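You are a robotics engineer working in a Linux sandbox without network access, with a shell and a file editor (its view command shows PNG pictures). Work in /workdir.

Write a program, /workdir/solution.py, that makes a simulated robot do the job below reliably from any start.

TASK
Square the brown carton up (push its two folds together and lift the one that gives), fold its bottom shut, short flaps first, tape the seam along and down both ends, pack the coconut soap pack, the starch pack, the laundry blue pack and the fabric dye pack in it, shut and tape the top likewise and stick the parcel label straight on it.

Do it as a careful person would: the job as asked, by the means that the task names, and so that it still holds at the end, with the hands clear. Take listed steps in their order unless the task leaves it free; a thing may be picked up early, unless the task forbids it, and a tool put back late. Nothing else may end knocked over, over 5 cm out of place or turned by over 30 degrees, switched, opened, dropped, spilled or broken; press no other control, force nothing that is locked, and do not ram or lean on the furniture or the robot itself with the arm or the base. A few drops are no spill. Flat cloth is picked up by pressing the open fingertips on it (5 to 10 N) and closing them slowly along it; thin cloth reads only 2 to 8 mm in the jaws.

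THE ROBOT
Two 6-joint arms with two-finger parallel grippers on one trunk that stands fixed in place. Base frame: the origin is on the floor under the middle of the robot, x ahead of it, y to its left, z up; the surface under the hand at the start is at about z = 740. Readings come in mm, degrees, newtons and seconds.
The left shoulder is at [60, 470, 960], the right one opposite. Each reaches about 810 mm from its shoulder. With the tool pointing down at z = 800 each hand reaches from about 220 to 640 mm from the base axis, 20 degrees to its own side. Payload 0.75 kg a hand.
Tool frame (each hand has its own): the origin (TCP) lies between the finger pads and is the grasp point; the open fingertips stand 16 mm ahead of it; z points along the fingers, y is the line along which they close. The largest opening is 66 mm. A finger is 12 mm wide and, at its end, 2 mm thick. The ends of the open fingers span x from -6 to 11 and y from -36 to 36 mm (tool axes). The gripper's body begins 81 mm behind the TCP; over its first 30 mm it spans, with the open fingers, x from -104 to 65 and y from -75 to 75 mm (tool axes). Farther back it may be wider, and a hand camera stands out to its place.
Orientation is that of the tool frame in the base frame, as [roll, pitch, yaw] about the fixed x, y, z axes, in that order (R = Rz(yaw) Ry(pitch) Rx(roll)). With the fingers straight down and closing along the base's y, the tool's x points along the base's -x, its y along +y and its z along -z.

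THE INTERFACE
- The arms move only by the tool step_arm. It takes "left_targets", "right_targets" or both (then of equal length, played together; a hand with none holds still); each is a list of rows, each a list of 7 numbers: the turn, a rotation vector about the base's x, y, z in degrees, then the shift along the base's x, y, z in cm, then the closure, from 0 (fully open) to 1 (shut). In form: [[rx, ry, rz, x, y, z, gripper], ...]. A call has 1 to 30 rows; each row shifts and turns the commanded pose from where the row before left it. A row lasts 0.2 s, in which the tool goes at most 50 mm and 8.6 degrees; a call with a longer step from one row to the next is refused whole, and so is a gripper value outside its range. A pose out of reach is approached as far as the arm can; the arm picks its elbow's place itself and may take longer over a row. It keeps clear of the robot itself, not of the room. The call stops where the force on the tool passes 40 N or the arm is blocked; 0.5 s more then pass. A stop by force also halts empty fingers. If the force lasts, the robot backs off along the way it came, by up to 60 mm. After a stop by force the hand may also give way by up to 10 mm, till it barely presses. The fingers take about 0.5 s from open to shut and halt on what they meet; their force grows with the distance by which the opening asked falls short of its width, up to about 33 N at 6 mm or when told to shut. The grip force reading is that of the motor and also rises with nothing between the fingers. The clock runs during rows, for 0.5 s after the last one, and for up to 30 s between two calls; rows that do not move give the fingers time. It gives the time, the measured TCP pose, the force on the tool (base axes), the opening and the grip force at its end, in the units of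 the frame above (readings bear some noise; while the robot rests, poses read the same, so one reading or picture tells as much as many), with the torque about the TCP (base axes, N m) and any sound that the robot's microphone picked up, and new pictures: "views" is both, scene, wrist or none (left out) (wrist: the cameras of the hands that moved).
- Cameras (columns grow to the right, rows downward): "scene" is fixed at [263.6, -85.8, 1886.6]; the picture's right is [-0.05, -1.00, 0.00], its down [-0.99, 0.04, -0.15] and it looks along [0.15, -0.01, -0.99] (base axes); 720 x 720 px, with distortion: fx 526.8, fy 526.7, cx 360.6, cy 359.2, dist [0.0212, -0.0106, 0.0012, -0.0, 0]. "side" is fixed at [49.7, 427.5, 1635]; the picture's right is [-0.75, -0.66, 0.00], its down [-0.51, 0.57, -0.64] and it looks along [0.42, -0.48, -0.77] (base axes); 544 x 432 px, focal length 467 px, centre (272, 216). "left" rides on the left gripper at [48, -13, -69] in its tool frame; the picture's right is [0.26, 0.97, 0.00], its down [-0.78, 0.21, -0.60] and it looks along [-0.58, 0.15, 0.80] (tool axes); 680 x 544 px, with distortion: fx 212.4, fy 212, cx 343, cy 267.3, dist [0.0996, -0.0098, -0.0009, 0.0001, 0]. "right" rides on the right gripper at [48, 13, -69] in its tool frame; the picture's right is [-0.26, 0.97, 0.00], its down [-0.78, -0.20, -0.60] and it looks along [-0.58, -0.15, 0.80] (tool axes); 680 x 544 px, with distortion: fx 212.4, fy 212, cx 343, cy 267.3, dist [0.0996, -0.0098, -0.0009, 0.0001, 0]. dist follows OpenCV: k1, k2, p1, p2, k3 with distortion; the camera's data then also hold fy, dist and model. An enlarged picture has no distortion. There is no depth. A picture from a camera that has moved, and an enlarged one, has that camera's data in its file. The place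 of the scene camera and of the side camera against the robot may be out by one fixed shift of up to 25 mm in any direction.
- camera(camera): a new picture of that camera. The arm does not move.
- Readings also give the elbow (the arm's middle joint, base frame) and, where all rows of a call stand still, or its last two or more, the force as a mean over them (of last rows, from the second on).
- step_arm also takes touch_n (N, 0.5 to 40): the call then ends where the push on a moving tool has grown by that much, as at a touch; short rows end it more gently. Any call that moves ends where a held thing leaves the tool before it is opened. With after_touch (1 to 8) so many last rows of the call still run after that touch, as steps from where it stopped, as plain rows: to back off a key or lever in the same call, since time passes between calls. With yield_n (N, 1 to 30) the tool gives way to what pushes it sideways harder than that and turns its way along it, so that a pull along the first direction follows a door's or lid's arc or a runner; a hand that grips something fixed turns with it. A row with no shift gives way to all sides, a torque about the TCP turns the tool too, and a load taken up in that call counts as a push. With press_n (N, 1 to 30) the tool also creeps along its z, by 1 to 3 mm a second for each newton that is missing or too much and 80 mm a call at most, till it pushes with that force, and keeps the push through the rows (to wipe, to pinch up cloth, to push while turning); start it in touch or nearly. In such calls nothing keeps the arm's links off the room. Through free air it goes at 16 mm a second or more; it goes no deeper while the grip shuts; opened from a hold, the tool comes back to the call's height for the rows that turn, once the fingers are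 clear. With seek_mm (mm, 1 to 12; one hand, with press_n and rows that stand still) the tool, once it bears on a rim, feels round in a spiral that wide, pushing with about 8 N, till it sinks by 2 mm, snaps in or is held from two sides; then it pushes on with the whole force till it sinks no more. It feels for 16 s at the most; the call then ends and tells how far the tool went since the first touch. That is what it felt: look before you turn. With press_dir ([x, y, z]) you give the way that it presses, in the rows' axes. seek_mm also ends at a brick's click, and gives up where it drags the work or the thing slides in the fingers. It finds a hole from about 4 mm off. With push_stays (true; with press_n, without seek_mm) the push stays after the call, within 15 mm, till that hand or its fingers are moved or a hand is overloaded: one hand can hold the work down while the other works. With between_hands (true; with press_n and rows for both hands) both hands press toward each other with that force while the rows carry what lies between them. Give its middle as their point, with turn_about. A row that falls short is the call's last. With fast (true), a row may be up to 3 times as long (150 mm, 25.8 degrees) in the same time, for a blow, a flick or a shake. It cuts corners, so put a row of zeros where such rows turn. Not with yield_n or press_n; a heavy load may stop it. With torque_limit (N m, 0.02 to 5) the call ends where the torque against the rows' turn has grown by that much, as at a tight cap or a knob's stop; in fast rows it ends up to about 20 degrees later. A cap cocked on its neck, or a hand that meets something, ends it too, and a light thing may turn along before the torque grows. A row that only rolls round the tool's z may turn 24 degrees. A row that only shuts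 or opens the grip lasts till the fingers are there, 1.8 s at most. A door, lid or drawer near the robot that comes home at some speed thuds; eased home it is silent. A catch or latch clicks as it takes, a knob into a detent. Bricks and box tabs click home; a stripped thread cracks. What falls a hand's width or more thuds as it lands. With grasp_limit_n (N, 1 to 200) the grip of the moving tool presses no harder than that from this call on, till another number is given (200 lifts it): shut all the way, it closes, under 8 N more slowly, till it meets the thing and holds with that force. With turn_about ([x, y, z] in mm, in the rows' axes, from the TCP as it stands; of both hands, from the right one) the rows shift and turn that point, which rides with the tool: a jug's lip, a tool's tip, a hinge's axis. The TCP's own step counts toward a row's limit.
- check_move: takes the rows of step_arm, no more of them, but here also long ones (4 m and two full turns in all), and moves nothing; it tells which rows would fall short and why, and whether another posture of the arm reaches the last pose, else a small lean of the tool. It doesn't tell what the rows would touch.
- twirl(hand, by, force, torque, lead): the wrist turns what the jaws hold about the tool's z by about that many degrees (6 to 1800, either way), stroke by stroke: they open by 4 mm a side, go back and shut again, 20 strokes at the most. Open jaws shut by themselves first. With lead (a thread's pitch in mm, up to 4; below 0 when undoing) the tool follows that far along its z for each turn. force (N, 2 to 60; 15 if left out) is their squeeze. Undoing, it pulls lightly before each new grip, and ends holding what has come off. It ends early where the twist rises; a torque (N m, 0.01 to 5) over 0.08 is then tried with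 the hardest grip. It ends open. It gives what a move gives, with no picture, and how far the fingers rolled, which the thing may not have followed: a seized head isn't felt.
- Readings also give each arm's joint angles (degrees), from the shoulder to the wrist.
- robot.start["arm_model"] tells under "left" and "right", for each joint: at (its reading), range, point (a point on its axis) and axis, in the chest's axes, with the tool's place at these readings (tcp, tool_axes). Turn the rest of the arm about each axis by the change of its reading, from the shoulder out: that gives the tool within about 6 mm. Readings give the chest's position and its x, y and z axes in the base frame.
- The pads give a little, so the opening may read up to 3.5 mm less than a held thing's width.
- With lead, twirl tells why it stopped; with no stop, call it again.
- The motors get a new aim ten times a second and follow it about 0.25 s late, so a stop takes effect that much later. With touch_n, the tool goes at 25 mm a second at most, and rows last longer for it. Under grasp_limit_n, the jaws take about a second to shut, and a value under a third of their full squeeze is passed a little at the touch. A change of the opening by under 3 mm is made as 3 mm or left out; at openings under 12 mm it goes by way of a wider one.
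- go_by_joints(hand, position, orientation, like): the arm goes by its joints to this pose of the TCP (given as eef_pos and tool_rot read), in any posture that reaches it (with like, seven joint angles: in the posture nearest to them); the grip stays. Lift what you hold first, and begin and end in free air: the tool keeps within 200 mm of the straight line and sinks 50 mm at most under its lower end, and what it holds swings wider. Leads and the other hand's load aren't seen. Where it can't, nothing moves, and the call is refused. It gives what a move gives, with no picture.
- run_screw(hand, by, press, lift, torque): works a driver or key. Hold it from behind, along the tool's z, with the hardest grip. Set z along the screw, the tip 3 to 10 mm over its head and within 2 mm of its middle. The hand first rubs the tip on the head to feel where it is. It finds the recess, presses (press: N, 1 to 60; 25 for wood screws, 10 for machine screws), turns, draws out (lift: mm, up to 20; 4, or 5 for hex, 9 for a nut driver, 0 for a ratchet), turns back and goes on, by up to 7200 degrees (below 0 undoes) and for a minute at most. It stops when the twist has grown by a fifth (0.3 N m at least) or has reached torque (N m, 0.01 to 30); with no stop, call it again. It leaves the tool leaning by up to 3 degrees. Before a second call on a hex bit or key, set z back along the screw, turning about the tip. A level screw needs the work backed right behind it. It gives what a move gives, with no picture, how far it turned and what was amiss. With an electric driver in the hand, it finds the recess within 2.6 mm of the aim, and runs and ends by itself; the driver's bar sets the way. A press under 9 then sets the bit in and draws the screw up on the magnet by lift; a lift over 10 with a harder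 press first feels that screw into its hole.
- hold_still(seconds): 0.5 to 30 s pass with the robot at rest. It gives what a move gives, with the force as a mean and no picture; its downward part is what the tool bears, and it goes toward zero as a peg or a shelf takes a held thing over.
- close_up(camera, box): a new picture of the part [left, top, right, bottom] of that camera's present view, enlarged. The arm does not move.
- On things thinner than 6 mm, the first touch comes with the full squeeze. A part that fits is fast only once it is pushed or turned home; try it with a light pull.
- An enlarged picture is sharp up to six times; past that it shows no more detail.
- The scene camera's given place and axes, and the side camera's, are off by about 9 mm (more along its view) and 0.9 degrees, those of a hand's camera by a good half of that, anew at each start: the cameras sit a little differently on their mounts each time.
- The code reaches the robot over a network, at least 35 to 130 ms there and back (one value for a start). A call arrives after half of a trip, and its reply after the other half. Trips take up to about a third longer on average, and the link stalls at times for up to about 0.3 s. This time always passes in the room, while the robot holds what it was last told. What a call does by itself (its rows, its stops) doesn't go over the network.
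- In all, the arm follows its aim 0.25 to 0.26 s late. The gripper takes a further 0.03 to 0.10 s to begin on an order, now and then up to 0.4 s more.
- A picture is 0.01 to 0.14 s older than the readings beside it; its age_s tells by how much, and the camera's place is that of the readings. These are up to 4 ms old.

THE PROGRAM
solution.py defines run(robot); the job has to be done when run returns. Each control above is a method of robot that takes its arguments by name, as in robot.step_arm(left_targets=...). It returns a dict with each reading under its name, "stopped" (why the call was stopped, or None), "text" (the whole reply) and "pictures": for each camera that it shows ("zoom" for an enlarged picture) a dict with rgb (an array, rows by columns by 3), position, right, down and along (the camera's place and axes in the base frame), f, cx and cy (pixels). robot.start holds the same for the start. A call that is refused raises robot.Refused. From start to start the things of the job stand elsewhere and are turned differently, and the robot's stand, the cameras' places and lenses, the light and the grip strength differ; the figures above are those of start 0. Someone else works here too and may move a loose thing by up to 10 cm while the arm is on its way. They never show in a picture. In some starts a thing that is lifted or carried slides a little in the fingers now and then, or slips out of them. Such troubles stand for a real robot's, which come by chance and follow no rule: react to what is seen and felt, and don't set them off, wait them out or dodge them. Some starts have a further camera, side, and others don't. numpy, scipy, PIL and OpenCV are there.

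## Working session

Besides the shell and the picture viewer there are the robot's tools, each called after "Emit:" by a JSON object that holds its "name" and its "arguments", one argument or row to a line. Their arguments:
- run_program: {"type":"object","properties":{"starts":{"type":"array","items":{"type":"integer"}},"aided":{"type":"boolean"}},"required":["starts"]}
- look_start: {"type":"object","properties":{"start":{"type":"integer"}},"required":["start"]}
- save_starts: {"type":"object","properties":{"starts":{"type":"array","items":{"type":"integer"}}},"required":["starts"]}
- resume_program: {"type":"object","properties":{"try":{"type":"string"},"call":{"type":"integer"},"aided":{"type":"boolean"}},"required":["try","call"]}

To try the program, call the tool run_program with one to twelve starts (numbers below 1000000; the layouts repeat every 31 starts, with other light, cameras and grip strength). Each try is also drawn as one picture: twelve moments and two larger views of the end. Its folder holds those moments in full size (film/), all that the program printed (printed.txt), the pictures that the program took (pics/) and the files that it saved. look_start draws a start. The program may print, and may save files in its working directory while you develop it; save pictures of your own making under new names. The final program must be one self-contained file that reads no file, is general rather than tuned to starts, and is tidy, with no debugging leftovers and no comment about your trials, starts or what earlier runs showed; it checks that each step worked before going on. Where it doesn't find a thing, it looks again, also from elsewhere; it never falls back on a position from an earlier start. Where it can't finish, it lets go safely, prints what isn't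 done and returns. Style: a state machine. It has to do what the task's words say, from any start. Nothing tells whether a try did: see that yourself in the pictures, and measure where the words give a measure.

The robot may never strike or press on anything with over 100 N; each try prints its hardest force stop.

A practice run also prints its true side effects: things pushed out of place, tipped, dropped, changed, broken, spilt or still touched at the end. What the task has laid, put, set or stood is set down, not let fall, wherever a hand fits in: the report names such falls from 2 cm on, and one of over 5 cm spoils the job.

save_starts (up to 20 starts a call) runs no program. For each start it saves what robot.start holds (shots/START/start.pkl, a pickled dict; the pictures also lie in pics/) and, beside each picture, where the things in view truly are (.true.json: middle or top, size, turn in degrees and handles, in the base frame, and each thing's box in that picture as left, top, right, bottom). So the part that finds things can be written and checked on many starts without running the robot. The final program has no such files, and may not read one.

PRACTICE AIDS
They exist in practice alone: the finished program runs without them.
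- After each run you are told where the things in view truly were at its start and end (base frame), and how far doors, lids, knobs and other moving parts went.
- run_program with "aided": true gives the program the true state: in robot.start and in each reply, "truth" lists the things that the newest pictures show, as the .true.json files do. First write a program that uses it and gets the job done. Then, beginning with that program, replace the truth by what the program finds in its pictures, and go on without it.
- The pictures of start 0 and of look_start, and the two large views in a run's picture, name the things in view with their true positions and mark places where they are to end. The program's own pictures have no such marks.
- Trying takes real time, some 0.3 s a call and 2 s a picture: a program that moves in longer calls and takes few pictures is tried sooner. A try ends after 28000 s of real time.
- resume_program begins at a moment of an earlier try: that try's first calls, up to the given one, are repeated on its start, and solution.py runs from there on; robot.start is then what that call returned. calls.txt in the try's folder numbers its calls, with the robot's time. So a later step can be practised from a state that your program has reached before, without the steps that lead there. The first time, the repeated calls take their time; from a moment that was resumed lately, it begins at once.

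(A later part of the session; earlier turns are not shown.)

```bash
cd /workdir && cat src/b_vision.py src/c_eyes.py
```

```text
# ------------------------------------------------------------------ pictures

Colour = namedtuple("Colour", "hues plain full")
Colour.__doc__ = "A colour's range of hues, and how strongly a bare background and the colour itself show it."
BROWN, BLUE, WHITE = Colour((14, 42), 0.06, 0.2), Colour((195, 245), 0.03, 0.15), Colour(None, 0.5, 0.9)
GREEN, YELLOW, RED = Colour((100, 165), 0.03, 0.11), Colour((39.5, 70), 0.04, 0.17), Colour((-30, 12), 0.03, 0.15)
CORNERS = np.array([(a, b, c) for a in (0, 1) for b in (0, 1) for c in (0, 1)], float)
Edges = namedtuple("Edges", "view ends share target normal scale tried")
Edges.__doc__ = "Points of an outline (each between two vertices of a model) and where a picture shows them."
Fit = namedtuple("Fit", "values doubt support edges")
Fit.__doc__ = "The fitted values, their uncertainty, the share of the outline in view that agrees (nan if hidden), and the edges."


def cuboid(corner, a, b, c):
    return corner + CORNERS @ np.array([a, b, c])


def cylinder(centre, axes_, radius, half):
    a = np.arange(0, 360, 15)
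    rim = centre + radius * (np.outer(cos(a), axes_[:, 0]) + np.outer(sin(a), axes_[:, 1]))
    return np.concatenate([rim + axes_[:, 2] * half, rim - axes_[:, 2] * half])


def sample(image, pixels):
    """The image's values at an array (rows by columns by 2) of pixel positions; zero outside it."""
    return cv2.remap(image, pixels.astype(np.float32), None, cv2.INTER_LINEAR)


class View:
    """A picture, the place of its camera and which of its pixels the arms leave free."""

    def __init__(self, camera, picture, position, axes_):
        self.camera, self.position, self.axes = camera, position, axes_
        self.rgb = cv2.GaussianBlur(picture["rgb"].astype(np.float32), (0, 0), 0.7)
        self.focal, self.centre = vec(picture["f"], picture.get("fy", picture["f"])), vec(picture["cx"], picture["cy"])
        self.distortion = picture.get("dist", np.zeros(5))
        self.free = np.pad(np.ones(np.subtract(self.rgb.shape[:2], 4), np.float32), 2)
        self.grey, self.maps = vec(150, 150, 150), {}

    def rays(self, points):
        """The points on the plane one unit ahead of the camera, and their depths."""
        c = (points - self.position) @ self.axes
        return c[..., :2] / np.maximum(c[..., 2:], 1.0), c[..., 2]

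    def project(self, points):
        xy = self.rays(points)[0]
        xy = xy * np.minimum(1, 2.4 / (np.linalg.norm(xy, axis=-1, keepdims=True) + 1e-9))
        k1, k2, p1, p2, k3 = self.distortion
        x, y = xy[..., 0], xy[..., 1]
        r = x * x + y * y
        radial = 1 + r * (k1 + r * (k2 + r * k3))
        bent = (x * radial + 2 * p1 * x * y + p2 * (r + 2 * x * x), y * radial + p1 * (r + 2 * y * y) + 2 * p2 * x * y)
        return np.stack(bent, -1) * self.focal + self.centre - 0.5

    def hide(self, vertices):
        """Marks the pixels behind a convex body as not free."""
        points = (vertices[:, None] + (vertices - vertices[:, None]) * vec(0, 0.25, 0.5)[:, None, None, None]).reshape(-1, 3)
        points = points[self.rays(points)[1] > 4]
        if len(points) > 2:
            cv2.fillConvexPoly(self.free, cv2.convexHull(self.project(points).astype(np.int32)), 0.0)

    def table_grey(self):
        """The commonest of the greyer colours in the table's plane."""
        grid = np.stack(np.meshgrid(np.arange(290, 640, 8.0), np.arange(-600, 500, 8.0), [TABLE]), -1)[:, :, 0]
        pixels = self.project(grid)
        colours = sample(self.rgb, pixels)[sample(self.free, pixels) > 0.99] + 8
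        chroma = np.log(colours / colours.mean(1, keepdims=True))
        middle = ZERO
        for share in (40, 40, 30):
            off = np.linalg.norm(chroma - middle, axis=1)
            middle = np.median(chroma[off <= np.percentile(off, share)], 0)
        colours = colours[off <= np.percentile(off, share)]
        return np.median(colours, 0) - 8

    def map(self, colour):
        """How much of the colour each pixel has, and that as a share of the pixel's brightness."""
        if colour not in self.maps:
            rgb = self.rgb / self.grey.astype(np.float32)
            most, least = rgb.max(2), rgb.min(2)
            if colour.hues:
                off = np.abs(wrap(cv2.cvtColor(rgb, cv2.COLOR_RGB2HSV)[..., 0] - sum(colour.hues) / 2))
                amount = (most - least) * np.clip((np.ptp(colour.hues) / 2 - off) / 4 + 0.5, 0, 1).astype(np.float32)
                self.maps[colour] = amount, amount / (most + least + 0.15)
            else:
                self.maps[colour] = (least / np.percentile(least, 99.5),) * 2
        return self.maps[colour]

    def evidence(self, colour, points):
        """For a grid of points: 1 where they have the colour, -1 where they lack it, 0 where they aren't seen."""
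        pixels = self.project(points)
        share = (sample(self.map(colour)[1], pixels) - colour.plain) / (colour.full - colour.plain)
        return (2 * np.clip(share, 0, 1) - 1) * sample(self.free, pixels) * (self.rays(points)[1] > 10)

    def outline(self, parts, colour, spacing):
        """Points on the joint outline of a model's parts of one colour, as pairs of vertices and shares between them."""
        vertices = np.concatenate([part for _, part in parts])
        flat, depth = self.rays(vertices)
        hulls, first = [], 0
        for tint, part in parts:
            own = np.arange(first, first + len(part))
            first += len(part)
            if depth[own].min() > 10:
                hulls.append((tint, own[cv2.convexHull(flat[own].astype(np.float32), returnPoints=False)[:, 0]]))
        rows = []
        for index, (tint, hull) in enumerate(hulls):
            for a, b in zip(hull, np.roll(hull, -1)):
                count = int(round(np.linalg.norm(vertices[a] - vertices[b]) / spacing)) if tint == colour else 0
                rows += [(index, a, b, (k + 0.5) / count) for k in range(count)]
        rows = np.array(rows).reshape(-1, 4)
        owner, ends, share = rows[:, 0], rows[:, 1:3].astype(int), rows[:, 3:]
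        points, depth = self.rays(between(vertices, ends, share))
        along = flat[ends[:, 1]] - flat[ends[:, 0]]
        out = along[:, ::-1] * [1, -1] / (np.linalg.norm(along, axis=1) * depth + 1e-9)[:, None]
        keep = np.ones(len(rows), bool)
        for index, (tint, hull) in enumerate(hulls):
            sides = flat[np.roll(hull, -1)] - flat[hull]
            if tint in (colour, None):
                for beyond in (0.7, 4):
                    d = (points + out * beyond)[:, None] - flat[hull]
                    keep &= (owner == index) | (sides[:, 0] * d[..., 1] - sides[:, 1] * d[..., 0] < 0).any(1)
        return ends[keep], share[keep]

    def edges(self, parts, colour, reach, spacing):
        """Looks across a model's outline, up to reach mm each way, for the step from the colour to the background."""
        vertices = np.concatenate([part for _, part in parts])
        ends, share = self.outline(parts, colour, spacing)
        points = between(vertices, ends, share)
        pixels = self.project(points)
        along = self.project(between(vertices, ends, share + 0.01)) - pixels
        normal = along[:, ::-1] * [1, -1] / (np.linalg.norm(along, axis=1, keepdims=True) + 1e-9)
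        scale = self.rays(points)[1] / self.focal[0]
        keep = np.zeros(len(points), bool)
        if len(points):
            keep = sample(self.free, np.stack([pixels - normal * 3, pixels + normal * 3])).min(0) > 0.99
        if not keep.any():
            return Edges(self, ends[keep], share[keep], pixels[keep], normal[keep], scale[keep], 0)
        ends, share, pixels, normal, scale = (a[keep] for a in (ends, share, pixels, normal, scale))
        half = int(3 * np.clip(2 / np.median(scale), 2, 5))
        far = int(3 * min(70, max(2.5, reach / np.median(scale))))
        steps = np.arange(-far - half, far + half + 1) / 3
        lines = pixels[:, None] + steps[:, None] * normal[:, None]
        amount, ratio = (sample(image, lines) for image in self.map(colour))
        slope = np.sign(np.arange(half, -half - 1, -1))[None] / half
        drop = cv2.filter2D(amount, -1, slope)[:, half:-half]
        contrast = (ratio[:, :-2 * half] - ratio[:, 2 * half:]) / (colour.full - colour.plain)
        free = sample(self.free, lines)
        drop *= (contrast > 0.4) & (free[:, :-2 * half] > 0.99) & (free[:, 2 * half:] > 0.99)
        best = (drop * (1 - 0.4 * np.abs(steps[half:-half]) * 3 / far)).argmax(1)
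        found = (drop[np.arange(len(best)), best] > 0) & (best > 0) & (best < 2 * far)
        near = np.abs(np.arange(2 * far + 1) - best[:, None]) <= half
        weight = np.maximum(drop - 0.7 * drop[np.arange(len(best)), best][:, None], 0) * near + 1e-9 * near
        target = pixels + normal * (weight @ steps[half:-half] / weight.sum(1))[:, None]
        return Edges(self, ends[found], share[found], target[found], normal[found], scale[found], len(found))


def between(vertices, ends, share):
    return vertices[ends[:, 0]] * (1 - share) + vertices[ends[:, 1]] * share


def misfit(edges, parts):
    """How far, in mm, a model's outline lies outside the edges that were seen."""
    vertices = np.concatenate([part for _, part in parts])
    return np.concatenate([((e.view.project(between(vertices, e.ends, e.share)) - e.target) * e.normal).sum(1) * e.scale
                           for e in edges])


def fit(views, model, guess, spread, reaches=(24, 14, 8, 5, 4), spacing=6):
    """Fits a model, which gives convex (colour, vertices) parts for some values, to its outline in the views."""
    guess, spread = np.array(guess, float), np.array(spread, float)
    values = guess.copy()
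    for reach in reaches:
        parts = model(values)
        edges = [view.edges(parts, colour, reach, spacing) for view in views for colour in {c for c, _ in parts if c}]
        errors = misfit(edges, parts)
        if len(errors) < 12:
            return Fit(values, spread, 0.0 if sum(e.tried for e in edges) > 20 else np.nan, edges)
        slopes = np.stack([misfit(edges, model(values + step)) - errors for step in np.diag(spread * 0.01)], 1) * 100
        step, trust = np.zeros(len(values)), 1 / (reach / 2.5) ** 2
        for width in np.linspace(reach / 2, reach / 4, 6):
            weighted = slopes.T * trust / (1 + ((errors + slopes @ step) / width) ** 2) ** 2
            variance = np.linalg.inv(weighted @ slopes + np.eye(len(values)))
            step = -variance @ (weighted @ errors + (values - guess) / spread)
        values = values + step * spread
    good = np.sum(np.abs(misfit(edges, model(values))) < 3)
    return Fit(values, np.sqrt(np.diag(variance)) * spread, good / max(sum(e.tried for e in edges), 30), edges)


def search(views, model, near, reach, turns, height, cell=3.0, gaps=1):
    """For each of turns, the place within reach of near where a model's shadow best covers its colours; the best first."""
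    radius = max(np.linalg.norm((part - near.centre)[:, :2], axis=1).max() for _, part in model(near)) + 80
    half = (np.ceil((np.array(reach) + radius) / cell) * np.ones(2)).astype(int)
    grid = near.at(z=height) + cell * np.stack(np.meshgrid(*[np.arange(-k, k + 1) for k in half], [0], indexing="ij"), -1)[:, :, 0]
    size = int(np.ceil(radius / cell))
    colours = {colour for colour, _ in model(near) if colour}
    filler = cv2.getStructuringElement(cv2.MORPH_ELLIPSE, (int(gaps / cell) | 1,) * 2)
    evidence = {(view, colour): cv2.morphologyEx(view.evidence(colour, grid), cv2.MORPH_CLOSE, filler)
                for view in views for colour in colours}
    found = []
    for turned in turns:
        parts, score, area = model(near.moved(turned=turned)), 0, 0
        for (view, colour), seen in evidence.items():
            shadow = np.zeros((2 * size + 1,) * 2, np.float32)
            for tint, part in parts:
                rays = part - view.position
                cast = view.position + rays * ((TABLE + height - view.position[2]) / np.minimum(rays[:, 2:], -20))
                cells = ((cast - near.centre)[:, 1::-1] / cell + size) * 8
                if tint == colour:
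                    cv2.fillConvexPoly(shadow, cv2.convexHull(cells.astype(np.int32)), 1.0, shift=3)
            ring = cv2.dilate(shadow, np.ones((9, 9))) - shadow
            score = score + cv2.matchTemplate(seen, shadow - ring, cv2.TM_CCORR)
            area += shadow.sum() + ring.sum()
        i, j = np.unravel_index(score.argmax(), score.shape)
        found.append((score[i, j] / area, Place(*grid[i + size, j + size, :2], near.heading + turned)))
    return [place for _, place in sorted(found, key=lambda pair: -pair[0])]


# ------------------------------------------------------------------ the things

LENGTH, WIDTH, CARD, FLAP = 220.0, 150.0, 3.5, 76.5     # the carton between its creases, its card, a flap
LONG_WALL, SHORT_WALL = 101.0, 93.0                     # the walls' heights
FLAT = 2.0                                              # the angle between the walls of the flat carton
MIDDLE = {"bottom": 127.0, "top": 52.3}                 # of the walls above the table, with that face up
GUN_ROLL, GUN_ROLLER, GUN_HEIGHT = vec(129.5, 27.3, 0), vec(235, -33, 0), 29.3
PACKS = {"coconut soap pack": ((95, 52, 36), GREEN), "starch pack": ((90, 50, 34), YELLOW),
         "laundry blue pack": ((70, 46, 30), BLUE), "fabric dye pack": ((80, 48, 28), RED)}
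TRAY, TRAY_FLOOR = (265, 190, 10), 4.5
LABEL, LABEL_BITE = (114.0, 76.0), 12.0                 # and how far in from its end it is pinched
FEEDER, FEEDER_AHEAD = (120, 118, 75), 27.0             # and how far its middle is beyond the label's

Thing = namedtuple("Thing", "name model usual spread height gaps doubt", defaults=(1, 1.2))
Thing.__doc__ = """What to look for: model(place, shape) gives its parts, and shape lies within about spread of usual.

Its colour shows at about height, with gaps up to that wide; a sighting may leave its place in that much doubt."""


class Sighting(namedtuple("Sighting", "thing place shape doubt support")):
    """Where a thing was seen, how uncertain that is, and the share of its outline in view that agrees."""

    def sure(self):
        return self.support > 0.55 and self.doubt < self.thing.doubt


def carton(origin, frame, skew, upper=(0, 0, 0, 0), lower=0):
    """The carton's walls and flaps; origin is the middle of a long wall's inner face, the frame's z the tube's axis."""
    u, n, w = frame.T
    across = (u * cos(skew) + n * sin(skew)) * WIDTH
    hinges = [origin - u * LENGTH / 2, origin + u * LENGTH / 2, origin + u * LENGTH / 2 + across, origin - u * LENGTH / 2 + across]
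    parts = []
    for a, b, height, angle in zip(hinges, hinges[1:] + hinges[:1], (LONG_WALL, SHORT_WALL) * 2, upper):
        along = unit(b - a)
        inward = n * (along @ u) - u * (along @ n)
        parts.append(cuboid(a - w * height / 2, b - a, w * height, -inward * CARD))
        for end, fold in ((w, angle), (-w, lower)):
            reach, normal = end * cos(fold) + inward * sin(fold), end * sin(fold) - inward * cos(fold)
            root = a + along * 2.5 + end * height / 2 - (inward + normal) * CARD / 2
            parts.append(cuboid(root, b - a - along * 5, reach * FLAP, normal * CARD))
    return [(BROWN, part) for part in parts]


def lying_carton(K, skew, lift=0.0, tilt=ZERO):
    return carton(K.at(z=CARD + lift), turn(tilt) @ np.stack([K.u, Z, K.n], 1), skew)


def standing_carton(K, face, skew, flaps):
    """The flaps' angles go round from the long one on the -n side."""
    origin = K.at(-cos(skew) * WIDTH / 2, -sin(skew) * WIDTH / 2, MIDDLE[face])
    return carton(origin, yaw(K.heading), skew, flaps, 90 if face == "top" else 0)


def tape_gun(origin, frame):
    """Its handle, roll and hub; origin is in the handle, the frame's x runs to the nose and its z along the roll's axis."""
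    handle = cuboid(origin + frame @ vec(-58, -9.7, -14.5), *(frame * [127, 19.4, 29]).T)
    middle = origin + frame @ GUN_ROLL
    return [(BLUE, handle), (BROWN, cylinder(middle, frame, 53.4, 24.6)),
            (BLUE, cylinder(middle + frame[:, 2] * 24.4, frame, 36.8, 0.1))]


def upright_box(P, size, foot, colour):
    return [(colour, cuboid(P.at(-size[0] / 2, -size[1] / 2, foot), P.u * size[0], P.n * size[1], Z * size[2]))]


def lying(skew, spread=10):
    return Thing("carton", lambda K, shape: lying_carton(K, *shape), [skew], [spread], 10 + 75 * sin(skew))


def standing(face, short, long, spread=6):
    """The carton with that face up and its upper flaps folded in by about these angles."""
    loose = face == "bottom" and short < 45
    return Thing("carton", lambda K, shape: standing_carton(K, face, shape[0], shape[1:]),
                 [90, long, short, long, short], [6 if loose else 1.5, *[spread] * 4], MIDDLE[face] + 20)


def lying_pack(name):
    size, colour = PACKS[name]
    return Thing(name, lambda P, shape: upright_box(P, np.subtract(size, [2.5, 1.5, 0]), TRAY_FLOOR, colour), [], [], size[2], 45)


def held_label(height, slope):
    """The label hanging from fingertips at that height; its shape is its slope and its bank."""
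    def model(P, shape):
        along, across, normal = (yaw(P.heading) @ pitch(shape[0]) @ turn(X * shape[1])).T
        corner = P.at(z=height) - along * LABEL_BITE - across * LABEL[1] / 2
        return [(WHITE, cuboid(corner, along * LABEL[0], across * LABEL[1], normal * 0.2))]

    return Thing("label", model, [slope, 0], [6, 8], height - 40, doubt=2.5)


def flat_label(height):
    return Thing("label", lambda P, shape: upright_box(P, (*LABEL, 0.2), height, WHITE), [], [], height)


LYING_GUN = Thing("tape gun", lambda G, shape: tape_gun(G.at(z=GUN_HEIGHT), yaw(G.heading)), [], [], 45)


def arm_parts(arm, q, opening):
    """Convex bodies that cover an arm: its fingers, then its hand, links and load."""
    elbow, wrist, R, _ = links(arm.hand, q + arm.offset)
    elbow, wrist = elbow + arm.shift, wrist + arm.shift
    tcp = wrist + R[:, 2] * HAND
    rims = [(-10, 15, 6, 20), (-20, 24, 30, -30), (-30, 34, 46, -81)]
    fingers = [tcp + np.array([(x, side * (opening / 2 + y), z) for back, front, thick, z in rims
                               for x in (back, front) for y in (-3, thick)]) @ R.T for side in (1, -1)]
    ball = np.concatenate([np.eye(3), -np.eye(3), (CORNERS - 0.5) * 1.2]) * 58
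    return fingers, [tcp + HULL @ R.T * 1.12, np.concatenate([wrist + ball, elbow + ball]),
                     np.concatenate([elbow + ball, SHOULDER[arm.hand] + ball]),
                     np.concatenate([wrist + ball, tcp - R[:, 2] * 130 + ball]), *[tcp + part @ R.T for part in arm.load]]


def axes_of(picture):
    return Rotation.from_matrix(np.stack([picture["right"], picture["down"], picture["along"]], 1)).as_matrix()


class Eyes:
    """The cameras, their calibration against the arms, and the finding of things."""

    def __init__(self, body):
        self.body = body
        pictures = body.reading["pictures"]
        self.scene = pictures["scene"]
        self.scene_error = np.zeros(6)
        self.lenses, self.greys = {}, {}
        for hand in HANDS:
            R = Rotation.from_euler("xyz", body.reading[hand + "_tool_rot"], degrees=True).as_matrix()
            self.lenses[hand] = R.T @ (pictures[hand]["position"] - body.reading[hand + "_eef_pos"]), R.T @ axes_of(pictures[hand])
        self.greys = {camera: self.view(camera, pictures[camera]).table_grey() for camera in ("scene", *HANDS)}
        self.overview = self.view("scene", self.scene)

    def camera_place(self, camera, q):
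        if camera == "scene":
            return self.scene["position"] + self.scene_error[3:], turn(self.scene_error[:3]) @ axes_of(self.scene)
        arm, (position, axes_) = self.body.arms[camera], self.lenses[camera]
        p, R = forward(camera, q + arm.offset)
        return p + arm.shift + R @ (position + arm.mount[3:]), R @ turn(arm.mount[:3]) @ axes_

    def view(self, camera, picture):
        body = self.body
        q = None if camera == "scene" else body.joints(camera)
        view = View(camera, picture, *self.camera_place(camera, q))
        view.joints = q
        for hand in HANDS:
            fingers, rest = arm_parts(body.arms[hand], body.joints(hand), body.opening(hand))
            for part in fingers + (rest[1:3] if hand == camera else rest):
                view.hide(part)
        view.grey = self.greys.get(camera, view.grey)
        return view

    def look(self, cameras, target, extent):
        """New views; that of the scene camera is enlarged to show extent mm round the target."""
        views = []
        for camera in cameras:
            if camera == "scene":
                size = np.array(self.overview.rgb.shape[1::-1])
                half = min(self.scene["f"] * extent / np.linalg.norm(target - self.overview.position), size.min() / 2)
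                middle = np.clip(self.overview.project(target), half, size - half)
                reply = self.body.call("close_up", camera=camera, box=[int(v) for v in (*middle - half, *middle + half)])
                views.append(self.view(camera, reply["pictures"]["zoom"]))
            else:
                views.append(self.view(camera, self.body.call("camera", camera=camera)["pictures"][camera]))
        return views

    def refine(self, views, thing, place, shape, reaches=(24, 14, 8, 5, 4)):
        found = fit(views, lambda x: thing.model(Place(*x[:3]), x[3:]), [*place.centre[:2], place.heading, *shape],
                    [30, 30, 12, *thing.spread], reaches, 6 if thing.name == "carton" else 3)
        return Sighting(thing, Place(*found.values[:3]), found.values[3:], found.doubt[:3].max(), found.support)

    def locate(self, views, things, near, reach, turns):
        """The best sighting of one of these things within reach of near and turned from it by about one of turns."""
        sightings = []
        for thing in things:
            places = search(views, lambda P: thing.model(P, thing.usual), near, reach, turns, thing.height, gaps=thing.gaps)
            while places:
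                sightings.append(self.refine(views, thing, places[0], thing.usual))
                if sightings[-1].support > 0.85 and sightings[-1].sure():
                    return sightings[-1]
                places = [P for P in places if abs(wrap(P.heading - places[0].heading, 180)) > 30]
        return max(sightings, key=lambda sighting: np.nan_to_num(sighting.support))

    def gun_in_hand(self, hold):
        """The gun's handle and axes in the right tool's frame, which are about as hold gives them; None if it isn't there."""
        p, R = self.body.pose("right")
        tcp = p - R @ self.body.arms["right"].point

        def held(x):
            frame = turn(x[3:]) @ hold[1]
            return hold[0] + x[:3] + (hold[1] - frame) @ hold[1].T @ -hold[0], frame

        found = fit(self.look(["right"], p, 0), lambda x: tape_gun(tcp + R @ held(x)[0], R @ held(x)[1]),
                    np.zeros(6), [5, 0.5, 5, 0.7, 6, 0.7], (16, 10, 6, 4, 3), 3)
        return held(found.values) if found.support > 0.5 else None

    def sight_flat(self, view, K):
        """The flat carton's edges in one picture, whatever the error of the camera's place; None if they aren't clear."""
        K = search([view], lambda K: lying_carton(K, FLAT), K, 70, range(-9, 10, 3), 10, 4)[0]
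        found = fit([view], lambda x: lying_carton(Place(*x[:3]), FLAT, x[3], vec(*x[4:], 0)),
                    [*K.centre[:2], K.heading, 0, 0, 0], [30, 30, 6, 15, 4, 4], (30, 20, 12, 8, 5, 3))
        return found.edges[0] if found.support > 0.7 else None

    def calibrate(self, K, edges):
        """Fits the arms' offsets and the cameras' places to the flat carton's edges; gives the misfit left, in mm."""
        arms = [self.body.arms[hand] for hand in HANDS]
        spread = vec(*[*[1.5] * 3, *[3] * 3, 10, 10, 3, *[0.5] * 3, *[3] * 3, 0.5] * 2, *[0.7] * 3, *[15] * 3, 0.5, 40, 40, 5)

        def errors(scaled):
            x = scaled * spread
            for arm, own in zip(arms, (x[:16], x[16:32])):
                arm.offset, arm.shift, arm.mount = own[:6], own[6:9], own[9:15]
            self.scene_error = x[32:38]
            blur = {"left": x[15], "right": x[31], "scene": x[38]}
            for e in edges:
                e.view.position, e.view.axes = self.camera_place(e.view.camera, e.view.joints)
            halo = np.concatenate([blur[e.view.camera] * e.scale for e in edges])
            return misfit(edges, lying_carton(K.moved(*x[39:]), FLAT)) + halo

        def residuals(scaled, width):
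            off = errors(scaled)
            return np.concatenate([off / np.sqrt(1 + np.abs(off) / width) / 3, scaled])

        scaled = np.zeros(len(spread))
        for width in (100, 1):
            scaled = least_squares(residuals, scaled, args=(width,), max_nfev=12, ftol=1e-3).x
        left = np.median(np.abs(errors(scaled)))
        self.overview = self.view("scene", self.scene)
        return left, K.moved(*(scaled * spread)[39:])
```

```bash
cd /workdir && sed -n 1,480p src/d_job.py
```

```text
# ------------------------------------------------------------------ the job

STEPS = ("square the carton up", "fold the bottom shut", "tape the bottom", *[f"pack the {name}" for name in PACKS],
         "fold the top shut", "tape the top", "put the tape gun back", "stick the label on")
END_WALL = LENGTH / 2 + CARD
SEAM_HEIGHT = {"bottom": 179.0, "top": 105.5}           # of the shut flaps, with that face of the carton up
SPREAD = {"bottom": 0, "top": -38}                      # how far in the long flaps stand before they are folded
TAPE_DOWN = {"bottom": (52, 46), "top": (41, 39)}       # how far down the near and the far end the roller goes
GUN_LEAN, GUN_ANGLE = 15.0, 35.0                        # of the fingers toward the nose: picking up, and in use
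GUN_WEIGHT, GUN_NOSE, ROLLER_RADIUS = 4.5, 191.0, 12.0
GUN_GRIP, GUN_BALANCE = vec(55.5, 0, -7), vec(110, 10, 0)
GUN_DISCS = ((-50, 0, 12), (-10, 0, 12), (30, 0, 12), (70, 0, 14), (*GUN_ROLL[:2], 54), (190, -15, 25), (*GUN_ROLLER[:2], 14))
GUN_OUTLINE = np.concatenate([cylinder(vec(x, y, 5), np.eye(3), radius, 0) for x, y, radius in GUN_DISCS])
GUN_HAND = cylinder(vec(GUN_GRIP[0] - 10, 0, 5), np.eye(3), 38, 0)     # the room that the fingers take at the handle
ROLLING = END_WALL + ROLLER_RADIUS                      # where the roller's middle is on an end wall
FLOOR, PACK_BITE = 7.5, 16.0
PACKING = {                                             # place in the carton, lean of the hand that puts it there
    "coconut soap pack": (52, -35, 25), "starch pack": (52, 35, 25),
    "laundry blue pack": (-48, -35, -6), "fabric dye pack": (-48, 35, -6),
}
LABEL_ASIDE = 29.0
FINGER_CORNER = vec(-6, 0, 16)
BACK_OF_TABLE = Block(Place(900, 0, 0), 500, 2000, 450)
BEYOND_CARTON = (vec(-40, 400, 390), vec(-150, 300, 450), vec(60, 330, 440))    # a hand camera's places, from the left
OVERHEAD = ((-50, 400, Y), (-90, 420, X), (40, 330, Y))                         # its places ahead and up, and its wide way


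class Folds(namedtuple("Folds", "K near back rest floor", defaults=(2.0, 0.0))):
    """The poses that square up the carton lying at K.

    The hands work at near along the folds, the left one leant across by back;
    rest and floor are the heights at which the left and the right one feel the table.
    """

    def post(self, u, z=0, lean=29):
        """The shut left hand, as a stop for the left fold."""
        K = self.K
        return Way(K.at(u, self.near, self.rest + z), turn(K.u * self.back) @ leaning(-K.u, (-K.u, lean)), 1.0)

    def guard(self, angle):
        """The left hand, climbing the wall that rises over it."""
        height = np.interp(angle, [68, 78, 88, 100], [0, 16, 34, 58])
        return self.post(-114 + height / tan(angle), height, np.interp(angle, [68, 78, 88, 100], [29, 35, 42, 48]))

    def lifter(self, u, z, lean=10, push=0):
        """The corner of the right fingers, against the right fold."""
        K = self.K
        return Way(K.at(u, self.near, self.floor + z), leaning(-K.n, (K.u, lean)), 0.8, -K.u * push)

    def arc(self, angle, inside):
        """The right hand with the wall raised by angle, that far inside the fold's circle."""
        r = WIDTH - inside
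        return self.lifter(LENGTH / 2 + r * cos(angle), CARD + r * sin(angle), np.interp(angle, [20, 60], [10, 20]))

    def ways(self):
        return {"left": [self.post(-119, 90), self.post(-119), self.guard(100)],
                "right": [self.lifter(269, 90), self.lifter(269, 0), self.arc(100, 4)]}


class Job:
    """The steps of the job; each is a state of the machine and gives the next one."""

    def __init__(self, robot):
        self.body = Body(robot)
        self.eyes = Eyes(self.body)
        self.face, self.done = "bottom", set()
        self.seen = {}                                  # the last sighting of each thing
        self.carton = self.station = self.tray = self.feeder = self.folds = None
        self.gun_home = self.gun_aside = self.gun_axes = self.label_hold = None
        self.gun_handled = False                        # since it was last seen
        self.taping = False                             # whether tape joins the gun to the carton
        self.label_down = False                         # whether the label has touched the carton

    # ---- looking

    def watching(self, hand, eye, target, wide):
        """The pose that puts a hand's camera at eye, aimed at target with its wide way about along wide."""
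        arm, lens = self.body.arms[hand], self.eyes.lenses[hand][0]
        ways = [Way(eye + R @ (arm.point - lens), R) for R in (axes(target - eye, wide), axes(target - eye, -wide))]
        return self.body.choose(ways, lambda way: {hand: [way]}, 30)

    def park(self, *hands, attempt=0):
        """Takes hands aside, to where their cameras see the carton."""
        target = self.station.at(z=100) if self.station else vec(430, -30, TABLE)
        self.body.swing({hand: self.watching(hand, target * [1, 1, 0] + Z * TABLE + BEYOND_CARTON[attempt] * [1, -SIDE[hand], 1],
                                             target, X) for hand in hands})

    def find(self, things, near, reach, turns, viewpoint):
        """Looks for one of these things, from up to three viewpoints; viewpoint moves the hands and names the cameras."""
        views = []
        for attempt in range(3):
            views = views[-2:] + self.eyes.look(viewpoint(attempt), near.at(z=things[0].height), max(reach) + 200)
            sighting = self.eyes.locate(views, things, near, reach, turns)
            if sighting.sure():
                self.seen[sighting.thing.name] = sighting
                return sighting
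        raise Trouble(f"the {things[0].name} can't be made out")

    def from_aside(self, attempt, hands=HANDS):
        self.park(*hands, attempt=attempt)
        return ["scene", *hands]

    def find_carton(self, *things, near=None, hands=HANDS):
        sighting = self.find(things, near or self.seen["carton"].place, (130, 130), range(-48, 49, 6),
                             lambda attempt: self.from_aside(attempt, hands))
        self.carton = sighting.place
        return sighting

    def find_from_above(self, hand, thing, near, reach, turns):
        def viewpoint(attempt):
            ahead, up, wide = OVERHEAD[attempt]
            self.body.swing({hand: self.watching(hand, vec(min(near.centre[0], 500) + ahead, near.centre[1], TABLE + up),
                                                 near.at(z=thing.height), wide)})
            return ["scene", hand]

        return self.find([thing], near, reach, turns, viewpoint).place

    def find_gun(self):
        """Looks for the lying tape gun; where someone else has moved it, that is where it belongs from now on."""
        before = self.seen["tape gun"].place if self.gun_home else Place(380, -330, 0)
        G = self.find_from_above("right", LYING_GUN, before, (230, 230), range(-180, 180, 6))
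        if not self.gun_home or not (self.gun_handled or G.near(before, 20, 10)):
            self.gun_home = G
        self.gun_handled = False
        return G

    def find_label(self):
        L = self.find_from_above("right", flat_label(FEEDER[2]), Place(440, -490, 0), (200, 220), range(-48, 49, 6))
        self.feeder = Block(L.moved(FEEDER_AHEAD), *FEEDER)
        return L

    def track_carton(self):
        """Follows the shut carton, which the hands at work on it may have shifted."""
        thing = standing(self.face, 90, 90, 1)
        views = self.eyes.look(["scene"], self.carton.at(z=thing.height), 250)
        now = self.eyes.refine(views, thing, self.carton, thing.usual, (36, 24, 14, 8, 5, 4))
        if now.sure() and not now.place.near(self.carton, 5, 2):
            self.carton = now.place

    def confirm(self, name, *cameras):
        """Makes sure, with the hands close by, that a thing is still where it was seen; gives its place."""
        before = self.seen[name]
        views = self.eyes.look(cameras, before.place.at(z=before.thing.height), 250)
        now = self.eyes.refine(views, before.thing, before.place, before.shape, (10, 6, 4))
        if now.support < 0.35 or np.linalg.norm(now.place.centre - before.place.centre) > 8 + 3 * now.doubt:
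            raise Trouble(f"the {name} is no longer where it was seen")
        return now.place if now.sure() else before.place

    # ---- small moves

    def nudge(self, shifts, step=15):
        self.body.move({hand: Way(self.body.aim(hand)[0] + shift, push=ZERO) for hand, shift in shifts.items()}, step)

    def withdraw(self, *hands):
        """Backs hands off along their fingers and lifts them clear of the work."""
        body = self.body
        for hand in hands:
            p, R = body.aim(hand)
            toward = unit((SHOULDER[hand] - p) * [1, 1, 0])

            def plan(pull):
                back = p - R[:, 2] * 35 + toward * pull / 5
                return {hand: [Way(back, R, push=ZERO), Way(back + Z * (TABLE + 270 - back[2]) + toward * pull, R)]}

            if p[2] < TABLE + 230:
                body.move(plan(body.choose((0, 30, 60, 100, 150), plan, 0.5)), 15)

    def set_down(self, *hands):
        """Lowers hands until something bears what they carry."""
        body = self.body
        while all(body.miss(hand)[2] < 8 and body.aim(hand)[0][2] > TABLE + 40 for hand in hands):
            body.move({hand: Way(body.aim(hand)[0] - Z * 12) for hand in hands}, 12)

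    def let_go(self, *hands):
        """Opens whatever the hands pinch and takes them away."""
        body = self.body
        for hand in hands:
            body.arms[hand].unload()
            if body.arms[hand].grip == 1 and body.opening(hand) > 2:
                body.grip(hand, max(0.0, 1 - (body.opening(hand) + 18) / FULL_OPENING), grasp_limit_n=200)
        self.withdraw(*hands)

    # ---- getting ready

    def get_ready(self):
        for hand in HANDS:
            self.body.take_over(hand, vec(350, -450 * SIDE[hand], 1080), leaning(Y))
        return self.calibrate

    def calibration_poses(self, hand, target, count):
        """Poses that show the target to a hand's camera, with the arm's joints as different as can be."""
        arm, lens = self.body.arms[hand], self.eyes.lenses[hand][0]
        toward = unit((SHOULDER[hand] - target) * [1, 1, 0])
        options = []
        for back, aside, roll, distance in product((-10, 15, 35, 50), (-45, -22, 0, 22, 45), range(0, 360, 45), (300, 390)):
            R = leaning(yaw(roll) @ Y, (toward, back), (np.cross(Z, toward), aside))
            way = Way(target + R @ (arm.point - lens - Z * distance), R)
            if (way.p - R[:, 2] * HAND)[2] > TABLE + 300 and arm.leeway([way], [BACK_OF_TABLE]) > 12:
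                options.append((arm.solve(way.p, way.R), way))
        options = [(q, way) for q, way in options if q[2] < 140]
        angles = np.array([q for q, _ in options]) * [1, 1, 1, 1, 1, 0.6]
        chosen = [np.linalg.norm(angles - angles.mean(0), axis=1).argmin()]
        while len(chosen) < count:
            chosen.append(np.linalg.norm(angles[:, None] - angles[chosen], axis=2).min(1).argmax())
        return [options[i][1] for i in sorted(chosen, key=lambda i: angles[i, 5])]

    def calibrate(self):
        """Learns how the arms and cameras truly sit from pictures of the flat carton."""
        body, eyes = self.body, self.eyes
        K = self.find([lying(FLAT, 0.2)], Place(450, 40, -90), (150, 240), range(-48, 49, 4),
                      lambda attempt: self.from_aside(attempt)[:1]).place
        middle = K.at(WIDTH / 2, 0, 10)
        edges = [eyes.sight_flat(*eyes.look(["scene"], middle, 260), K)]
        for hand in HANDS:
            for way in self.calibration_poses(hand, middle, 8):
                try:
                    body.swing({hand: way})
                except Blocked:
                    self.park(hand)
                edges.append(eyes.sight_flat(*eyes.look([hand], middle, 0), K))
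            self.park(hand)
            self.confirm("carton", "scene")
        edges = [e for e in edges if e]
        cameras = [e.view.camera for e in edges]
        if "scene" not in cameras or min(map(cameras.count, HANDS)) < 5:
            raise Trouble("the cameras did not see enough of the carton")
        left_over, K = eyes.calibrate(K, edges)
        if left_over > 1.2:
            raise Trouble("the cameras do not agree on the carton")
        self.seen["carton"] = self.seen["carton"]._replace(place=K)
        return self.survey

    def survey(self):
        """Finds the tray, the tape gun and the label feeder, among which the carton is to be worked on."""
        near, packs = Place(480, 330, 0), []
        for name in PACKS:
            packs.append(self.find_from_above("left", lying_pack(name), near, (220, 240), range(-90, 90, 10)))
        heading = packs[0].heading + np.mean([wrap(P.heading - packs[0].heading, 180) for P in packs])
        self.tray = Block(Place(*np.mean([P.centre[:2] for P in packs], 0), heading), *TRAY)
        self.park("left")
        self.find_label()
        return self.size_up

    def choose_station(self, face):
        """A place for the standing carton that both arms work well at, clear of the tray and the tape gun."""
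        gun = np.array([G.at(*p) for G in (self.seen["tape gun"].place, self.gun_home) for p in (GUN_GRIP, GUN_ROLL)])

        def place(y):
            return Place(385, y, np.interp(y, [-70, 0], [-42, -34]) if face == "bottom" else -33)

        def cost(y):
            S = place(y)
            rim = np.array([S.at(u, n) for u in np.linspace(-114, 114, 13) for n in (-79, 0, 79)])
            to_gun = Block(S, 227, 157, 200).distance(gun)
            return max(0, 18 - self.tray.distance(rim)) + max(0, 105 - to_gun) / 2 + abs(y - (-40 if face == "bottom" else -15)) / 10

        return place(min(range(-70, 21, 2), key=cost))

    # ---- squaring

    def size_up(self):
        """Picks the way of squaring the carton that the arms reach and that has the most room."""
        body = self.body
        G = self.find_gun()
        K = self.find_carton(lying(FLAT, 0.2), lying(20), lying(50)).place
        body.arms["right"].point = FINGER_CORNER
        options = [Folds(K, *option) for option in ((0, 0), (-30, 0), (30, 0), (0, -15), (-35, 10), (-35, 20), (-35, 30))]
        ease = [min(6, body.ease(folds.ways())) for folds in options]
        body.arms["right"].unload()
        shifts = sorted((vec(x, y, 0) for x in range(0, -91, -5) for y in range(0, -71, -5)), key=np.linalg.norm)
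        outline, hand = G.placed(GUN_OUTLINE), G.placed(np.concatenate([GUN_OUTLINE, GUN_HAND]))
        carton = Block(K.moved(WIDTH / 2), 374, 255, 12)

        def shortfall(block, points, shift, room):
            return max(0, min(room, block.distance(points)) - min(block.distance(points + shift * k) for k in (0.5, 1)))

        costs = [np.linalg.norm(shift) + 10 * (shortfall(self.feeder, hand, shift, 8) + shortfall(carton, outline, shift, 5)
                                               + max(0, 350 - (G.at(*GUN_BALANCE) + shift)[0]) * shift.any()) for shift in shifts]

        def cost(pair):
            i, j = pair
            folds = options[i]
            crowding = max(0, 4 + 4 * (j > 0) - Block(K.moved(290, folds.near), 42, 58, 60).distance(outline + shifts[j]))
            crowding += max(0, 8 - self.tray.distance(K.placed(vec((-128, folds.near, 0)))))
            return costs[j] + 30 * (j > 0) + 10 * crowding + 40 * (6 - ease[i]) + i

        i, j = min(product(range(len(options)), range(len(shifts))), key=cost)
        self.folds, self.gun_aside = options[i], Place(*(G.centre + shifts[j])[:2], G.heading)
        return self.make_room if j else self.square

    def make_room(self):
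        self.slide_gun(self.gun_aside)
        return self.square

    def pinch_folds(self):
        """Feels for the table, pushes the two folds together at the right height and lifts the one that gives."""
        body, F = self.body, self.folds
        body.move({"left": F.post(-119, -6), "right": F.lifter(269, -2)}, 4)
        F = self.folds = F._replace(rest=body.pose("left")[0][2] - TABLE + 0.5, floor=body.pose("right")[0][2] - TABLE - 1)

        def above(height):
            return body.pose("right")[0][2] - TABLE - F.floor - height

        z, rise = 7.5, 0.0
        for _ in range(3):
            for _ in range(4):
                body.move({"left": F.post(-116), "right": [F.lifter(268, z + 4), F.lifter(268, z), F.lifter(261, z)]}, 4)
                if abs(above(8.3)) < 1.3:
                    break
                z -= 0.8 * above(8.3)
            body.move({"left": [F.post(-113), F.post(-103)], "right": [F.lifter(259, z), F.lifter(245, z + rise, push=10)]}, 4)
            if above(4.5) > 0:
                break
            rise -= above(7)
        body.move({"right": F.lifter(240, z + rise + 22, push=10)}, 4)
        body.move({"left": [F.post(u) for u in (-104, -106, -108)], "right": [F.arc(18, 24), F.arc(28, 15), F.arc(38, 9)]}, 6)

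    def square(self):
        """Opens the carton into a tube and folds it past square, so that it springs back to square."""
        body, F, K, skew = self.body, self.folds, self.folds.K, self.seen["carton"].shape[0]
        body.arms["right"].point = FINGER_CORNER
        entry = F.lifter(269, 9) if skew < 10 else F.arc(skew, -18)
        body.swing({"left": F.post(-119, 90), "right": Way(entry.p + Z * 81, entry.R, entry.grip)})
        self.confirm("carton", "scene", *HANDS)
        self.confirm("tape gun", "scene")
        body.move({"left": F.post(-119, 6), "right": entry}, 12)
        if skew < 10:
            self.pinch_folds()
            F, skew = self.folds, 48
        body.move({"left": F.post(-110), "right": [F.arc(a, 5) for a in np.linspace(skew, 68, 4)]}, 8)
        angles = (73, 78, 83, 88, 94, 100)
        body.move({"left": [F.guard(a) for a in angles], "right": [F.arc(a, 4) for a in angles]}, 6)
        slide = np.interp(K.centre[1], [-70, 130], [55, 130])
        self.nudge({hand: K.u * slide for hand in HANDS}, 10)
        held, start = body.aim("right")[0], body.aim("left")[0]

        def over(angle, up=0):
            return Way(held + K.u * 148 * (cos(angle) - cos(97)) + Z * (148 * (sin(angle) - sin(97)) + up))

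        body.move({"left": [Way(start - K.u * 30 + Z * 10), Way(start - K.u * 140 + Z * 160)],
                   "right": [over(103), over(109)]}, 14)
        body.move({"right": [over(a) for a in np.linspace(109, 139, 5)]}, 8)
        body.wait(3)
        body.move({"right": [over(a) for a in np.linspace(139, 85, 8)]}, 8)
        body.move({"right": [over(60, 15), over(40, 120)]}, 14)
        body.arms["right"].unload()
        if self.find_carton(lying(83), lying(50), lying(20), lying(FLAT, 0.2), near=K.moved(slide)).shape[0] < 70:
            raise Trouble("the carton did not stay square")
        self.done.add("square the carton up")
        return self.stand_up

    def stand_up(self):
        body = self.body
        K, skew = self.carton, self.seen["carton"].shape[0]
        S = self.station = self.choose_station("bottom")
        before, after = np.stack([K.u, K.n, Z], 1), np.stack([S.u, -Z, S.n], 1)

        def plan(option):
            slant, aside = option
            first = K.at(WIDTH * cos(skew) + aside, -90, 1.5 * CARD + WIDTH * sin(skew))
            last = S.at(aside, WIDTH / 2 + CARD / 2, 216)
            ways = []
            for k in np.linspace(0, 1, 13):
                p = first + (last - first) * k
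                p[2] = TABLE + 216 * sin(90 * k) + 155 * cos(90 * k) + 28
                frame = turn(turn_between(before, after) * k) @ before
                ways.append(Way(p, frame @ axes(vec(sin(slant), cos(slant), -tan(14 * (1 - k))), Z)))
            R, back = ways[0].R, first - ways[0].R[:, 2] * 62
            return {"left": [Way(back + Z * 50, R, 0.25), Way(back - Z * 4, R), Way(first - Z * 2, R), *ways,
                             Way(last, ways[-1].R)]}

        ways = plan(body.choose([(20, 0), (14, 0), (7, 0), (24, -20), (26, -40), (30, -55)], plan))["left"]
        body.swing({"left": ways[0]})
        self.confirm("carton", "scene", "right")
        body.move({"left": ways[1:3]}, 14)
        body.settle("left")
        if body.grip("left", 1.0) > 7:
            raise Trouble("the flap is not in the fingers")
        body.move({"left": ways[3:-1]}, 18, 5)
        body.move({"left": ways[-1]}, 6)
        body.grip("left", 0.6)
        self.nudge({"left": -body.aim("left")[1][:, 2] * 80})
        self.find_carton(standing("bottom", 0, 0, 3), near=S)
        return self.fold_short_flaps

    # ---- shutting a face

    def fold_short_flaps(self):
        body = self.body
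        K = self.carton
        hinge = SEAM_HEIGHT[self.face] - 7
        slant = 20

        def fork(hand, angle, along, grip, off=0.0):
            out = K.u * SIDE[hand]
            lean = np.interp(angle, [90, 150], [20, 7])
            z = -Z - out * tan(lean) + K.n * tan(slant)
            R = axes(z, np.cross(K.n, z))
            p = K.at(SIDE[hand] * LENGTH / 2, 23 + 0.6 * slant, hinge) + (Z * cos(angle) - out * sin(angle)) * along
            p = p + (out * cos(angle) + Z * sin(angle)) * (CARD + off + 3 * sin(angle))
            return Way(p + R[:, 1] * (1 - grip) * FULL_OPENING / 2 * np.sign(R[:, 1] @ -out), R, grip)

        def both(poses, step):
            body.move({hand: [fork(hand, *pose) for pose in poses] for hand in HANDS}, step)

        def trial(option):
            nonlocal slant
            slant = option
            return {hand: [fork(hand, 0, 88, 0.1, 25), fork(hand, 150, 56, 1.0)] for hand in HANDS}

        slant = body.choose((20, 24, 28, 32, 36), trial)
        body.swing({hand: fork(hand, 0, 88, 0.1, 25) for hand in HANDS})
        self.confirm("carton", "scene", *HANDS)
        both([(0, 62, 0.1, 14)], 12)
        body.settle(*HANDS, within=2.5)
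        both([(0, 62, 0.3), (10, 62, 0.3), (25, 61, 0.3), (45, 60, 0.3)], 5)
        both([(70, 58, 0.4), (90, 54, 0.4), (100, 48, 0.4)], 8)
        deepest = 150 if self.face == "bottom" else 146
        both([(100, 56, 1.0)] + [(a, 56, 1.0) for a in np.linspace(110, deepest, 4)], 7)
        body.move({hand: Way(push=(K.u * SIDE[hand] - Z) * 11) for hand in HANDS})
        body.wait(20)
        body.move({hand: Way(push=ZERO) for hand in HANDS})
        both([(a, 56, 1.0) for a in (125, 100, 70)] + [(30, 100, 1.0)], 14)
        if self.find_carton(*[standing(self.face, 85, long) for long in (SPREAD[self.face], -5)]).shape[2::2].min() < 70:
            raise Trouble("a short flap did not stay folded")
        return self.fold_long_flaps

    def at_long_flap(self, K, hand, angle, along, off=0.0, push=0.0, lean=0.0):
        """A shut fingertip by a long flap folded in by angle: along it from its crease, and off its outer face."""
        out = -K.n * SIDE[hand]
        normal = out * cos(angle) + Z * sin(angle)
        aside = -SIDE[hand] * np.interp(abs(angle), [10, 55], [17 if off >= 0 else 4, 0])
        p = K.at(aside, -SIDE[hand] * WIDTH / 2, SEAM_HEIGHT[self.face] - CARD)
        p = p + (Z * cos(angle) - out * sin(angle)) * along + normal * (CARD + off)
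        return Way(p, leaning(K.n, (K.u * SIDE[hand], 36), (out, lean)), 1.0, -normal * push)

    def fold_long_flaps(self):
        body, K = self.body, self.carton

        def ways(poses, more):
            return {hand: [self.at_long_flap(K, hand, *pose, lean + more) for *pose, lean in poses] for hand in HANDS}

        folding = [(0, 56, 9, 0, 0), (10, 56, 8, 3, 0), (20, 56, 7, 6, 0), (30, 56, 5, 8, 0), (45, 56, 3, 9, 0),
                   (60, 55, 1, 10, 0), (75, 54, 0, 12, 0), (90, 54, 0, 14, 0)]
        leaving = [(75, 54, 0, 6, 0), (55, 56, 0, 0, 0), (25, 100, 0, 0, 0)]
        if self.face == "bottom":
            above, beside = (0, 110, 28, 0, 0), (0, 58, 24, 0, 0)
        else:
            above, beside = (0, 110, 72, 0, 20), (0, 36, 68, 0, 20)
            folding = [(-35, 56, 16, 0, 20), (-20, 56, 14, 2, 14), (0, 56, 12, 2, 5), *folding]
        more = body.choose((0, 4, 8, 12, 16), lambda more: ways([above, beside, *folding, *leaving], more), 2)
        body.swing({hand: way for hand, (way,) in ways([above], more).items()})
        self.confirm("carton", "scene", *HANDS)
        body.move(ways([beside], more), 14)
        body.move(ways(folding, more), 5)
        body.wait(4)
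        body.move(ways(leaving, more), 12)
        if self.find_carton(standing(self.face, 88, 53, 12), standing(self.face, 85, 0, 12)).shape[1::2].min() < 35:
            raise Trouble("a long flap did not stay folded")
        self.done.add(f"fold the {self.face} shut")
        return self.fetch_gun

    # ---- the tape gun

    def take_handle(self, at, force):
        body = self.body
        self.gun_handled = True
        self.done.discard("put the tape gun back")
        body.move({"right": at}, 15)
        body.settle("right")
        body.grip("right", 0.52, grasp_limit_n=200)
        if not 17 < body.grip("right", 1.0, grasp_limit_n=force) < 27:
            raise Trouble("the tape gun's handle is not in the fingers")

    def slide_gun(self, goal):
        """Takes the lying tape gun by its handle and slides it to the goal."""
        body, G = self.body, self.seen["tape gun"].place
```

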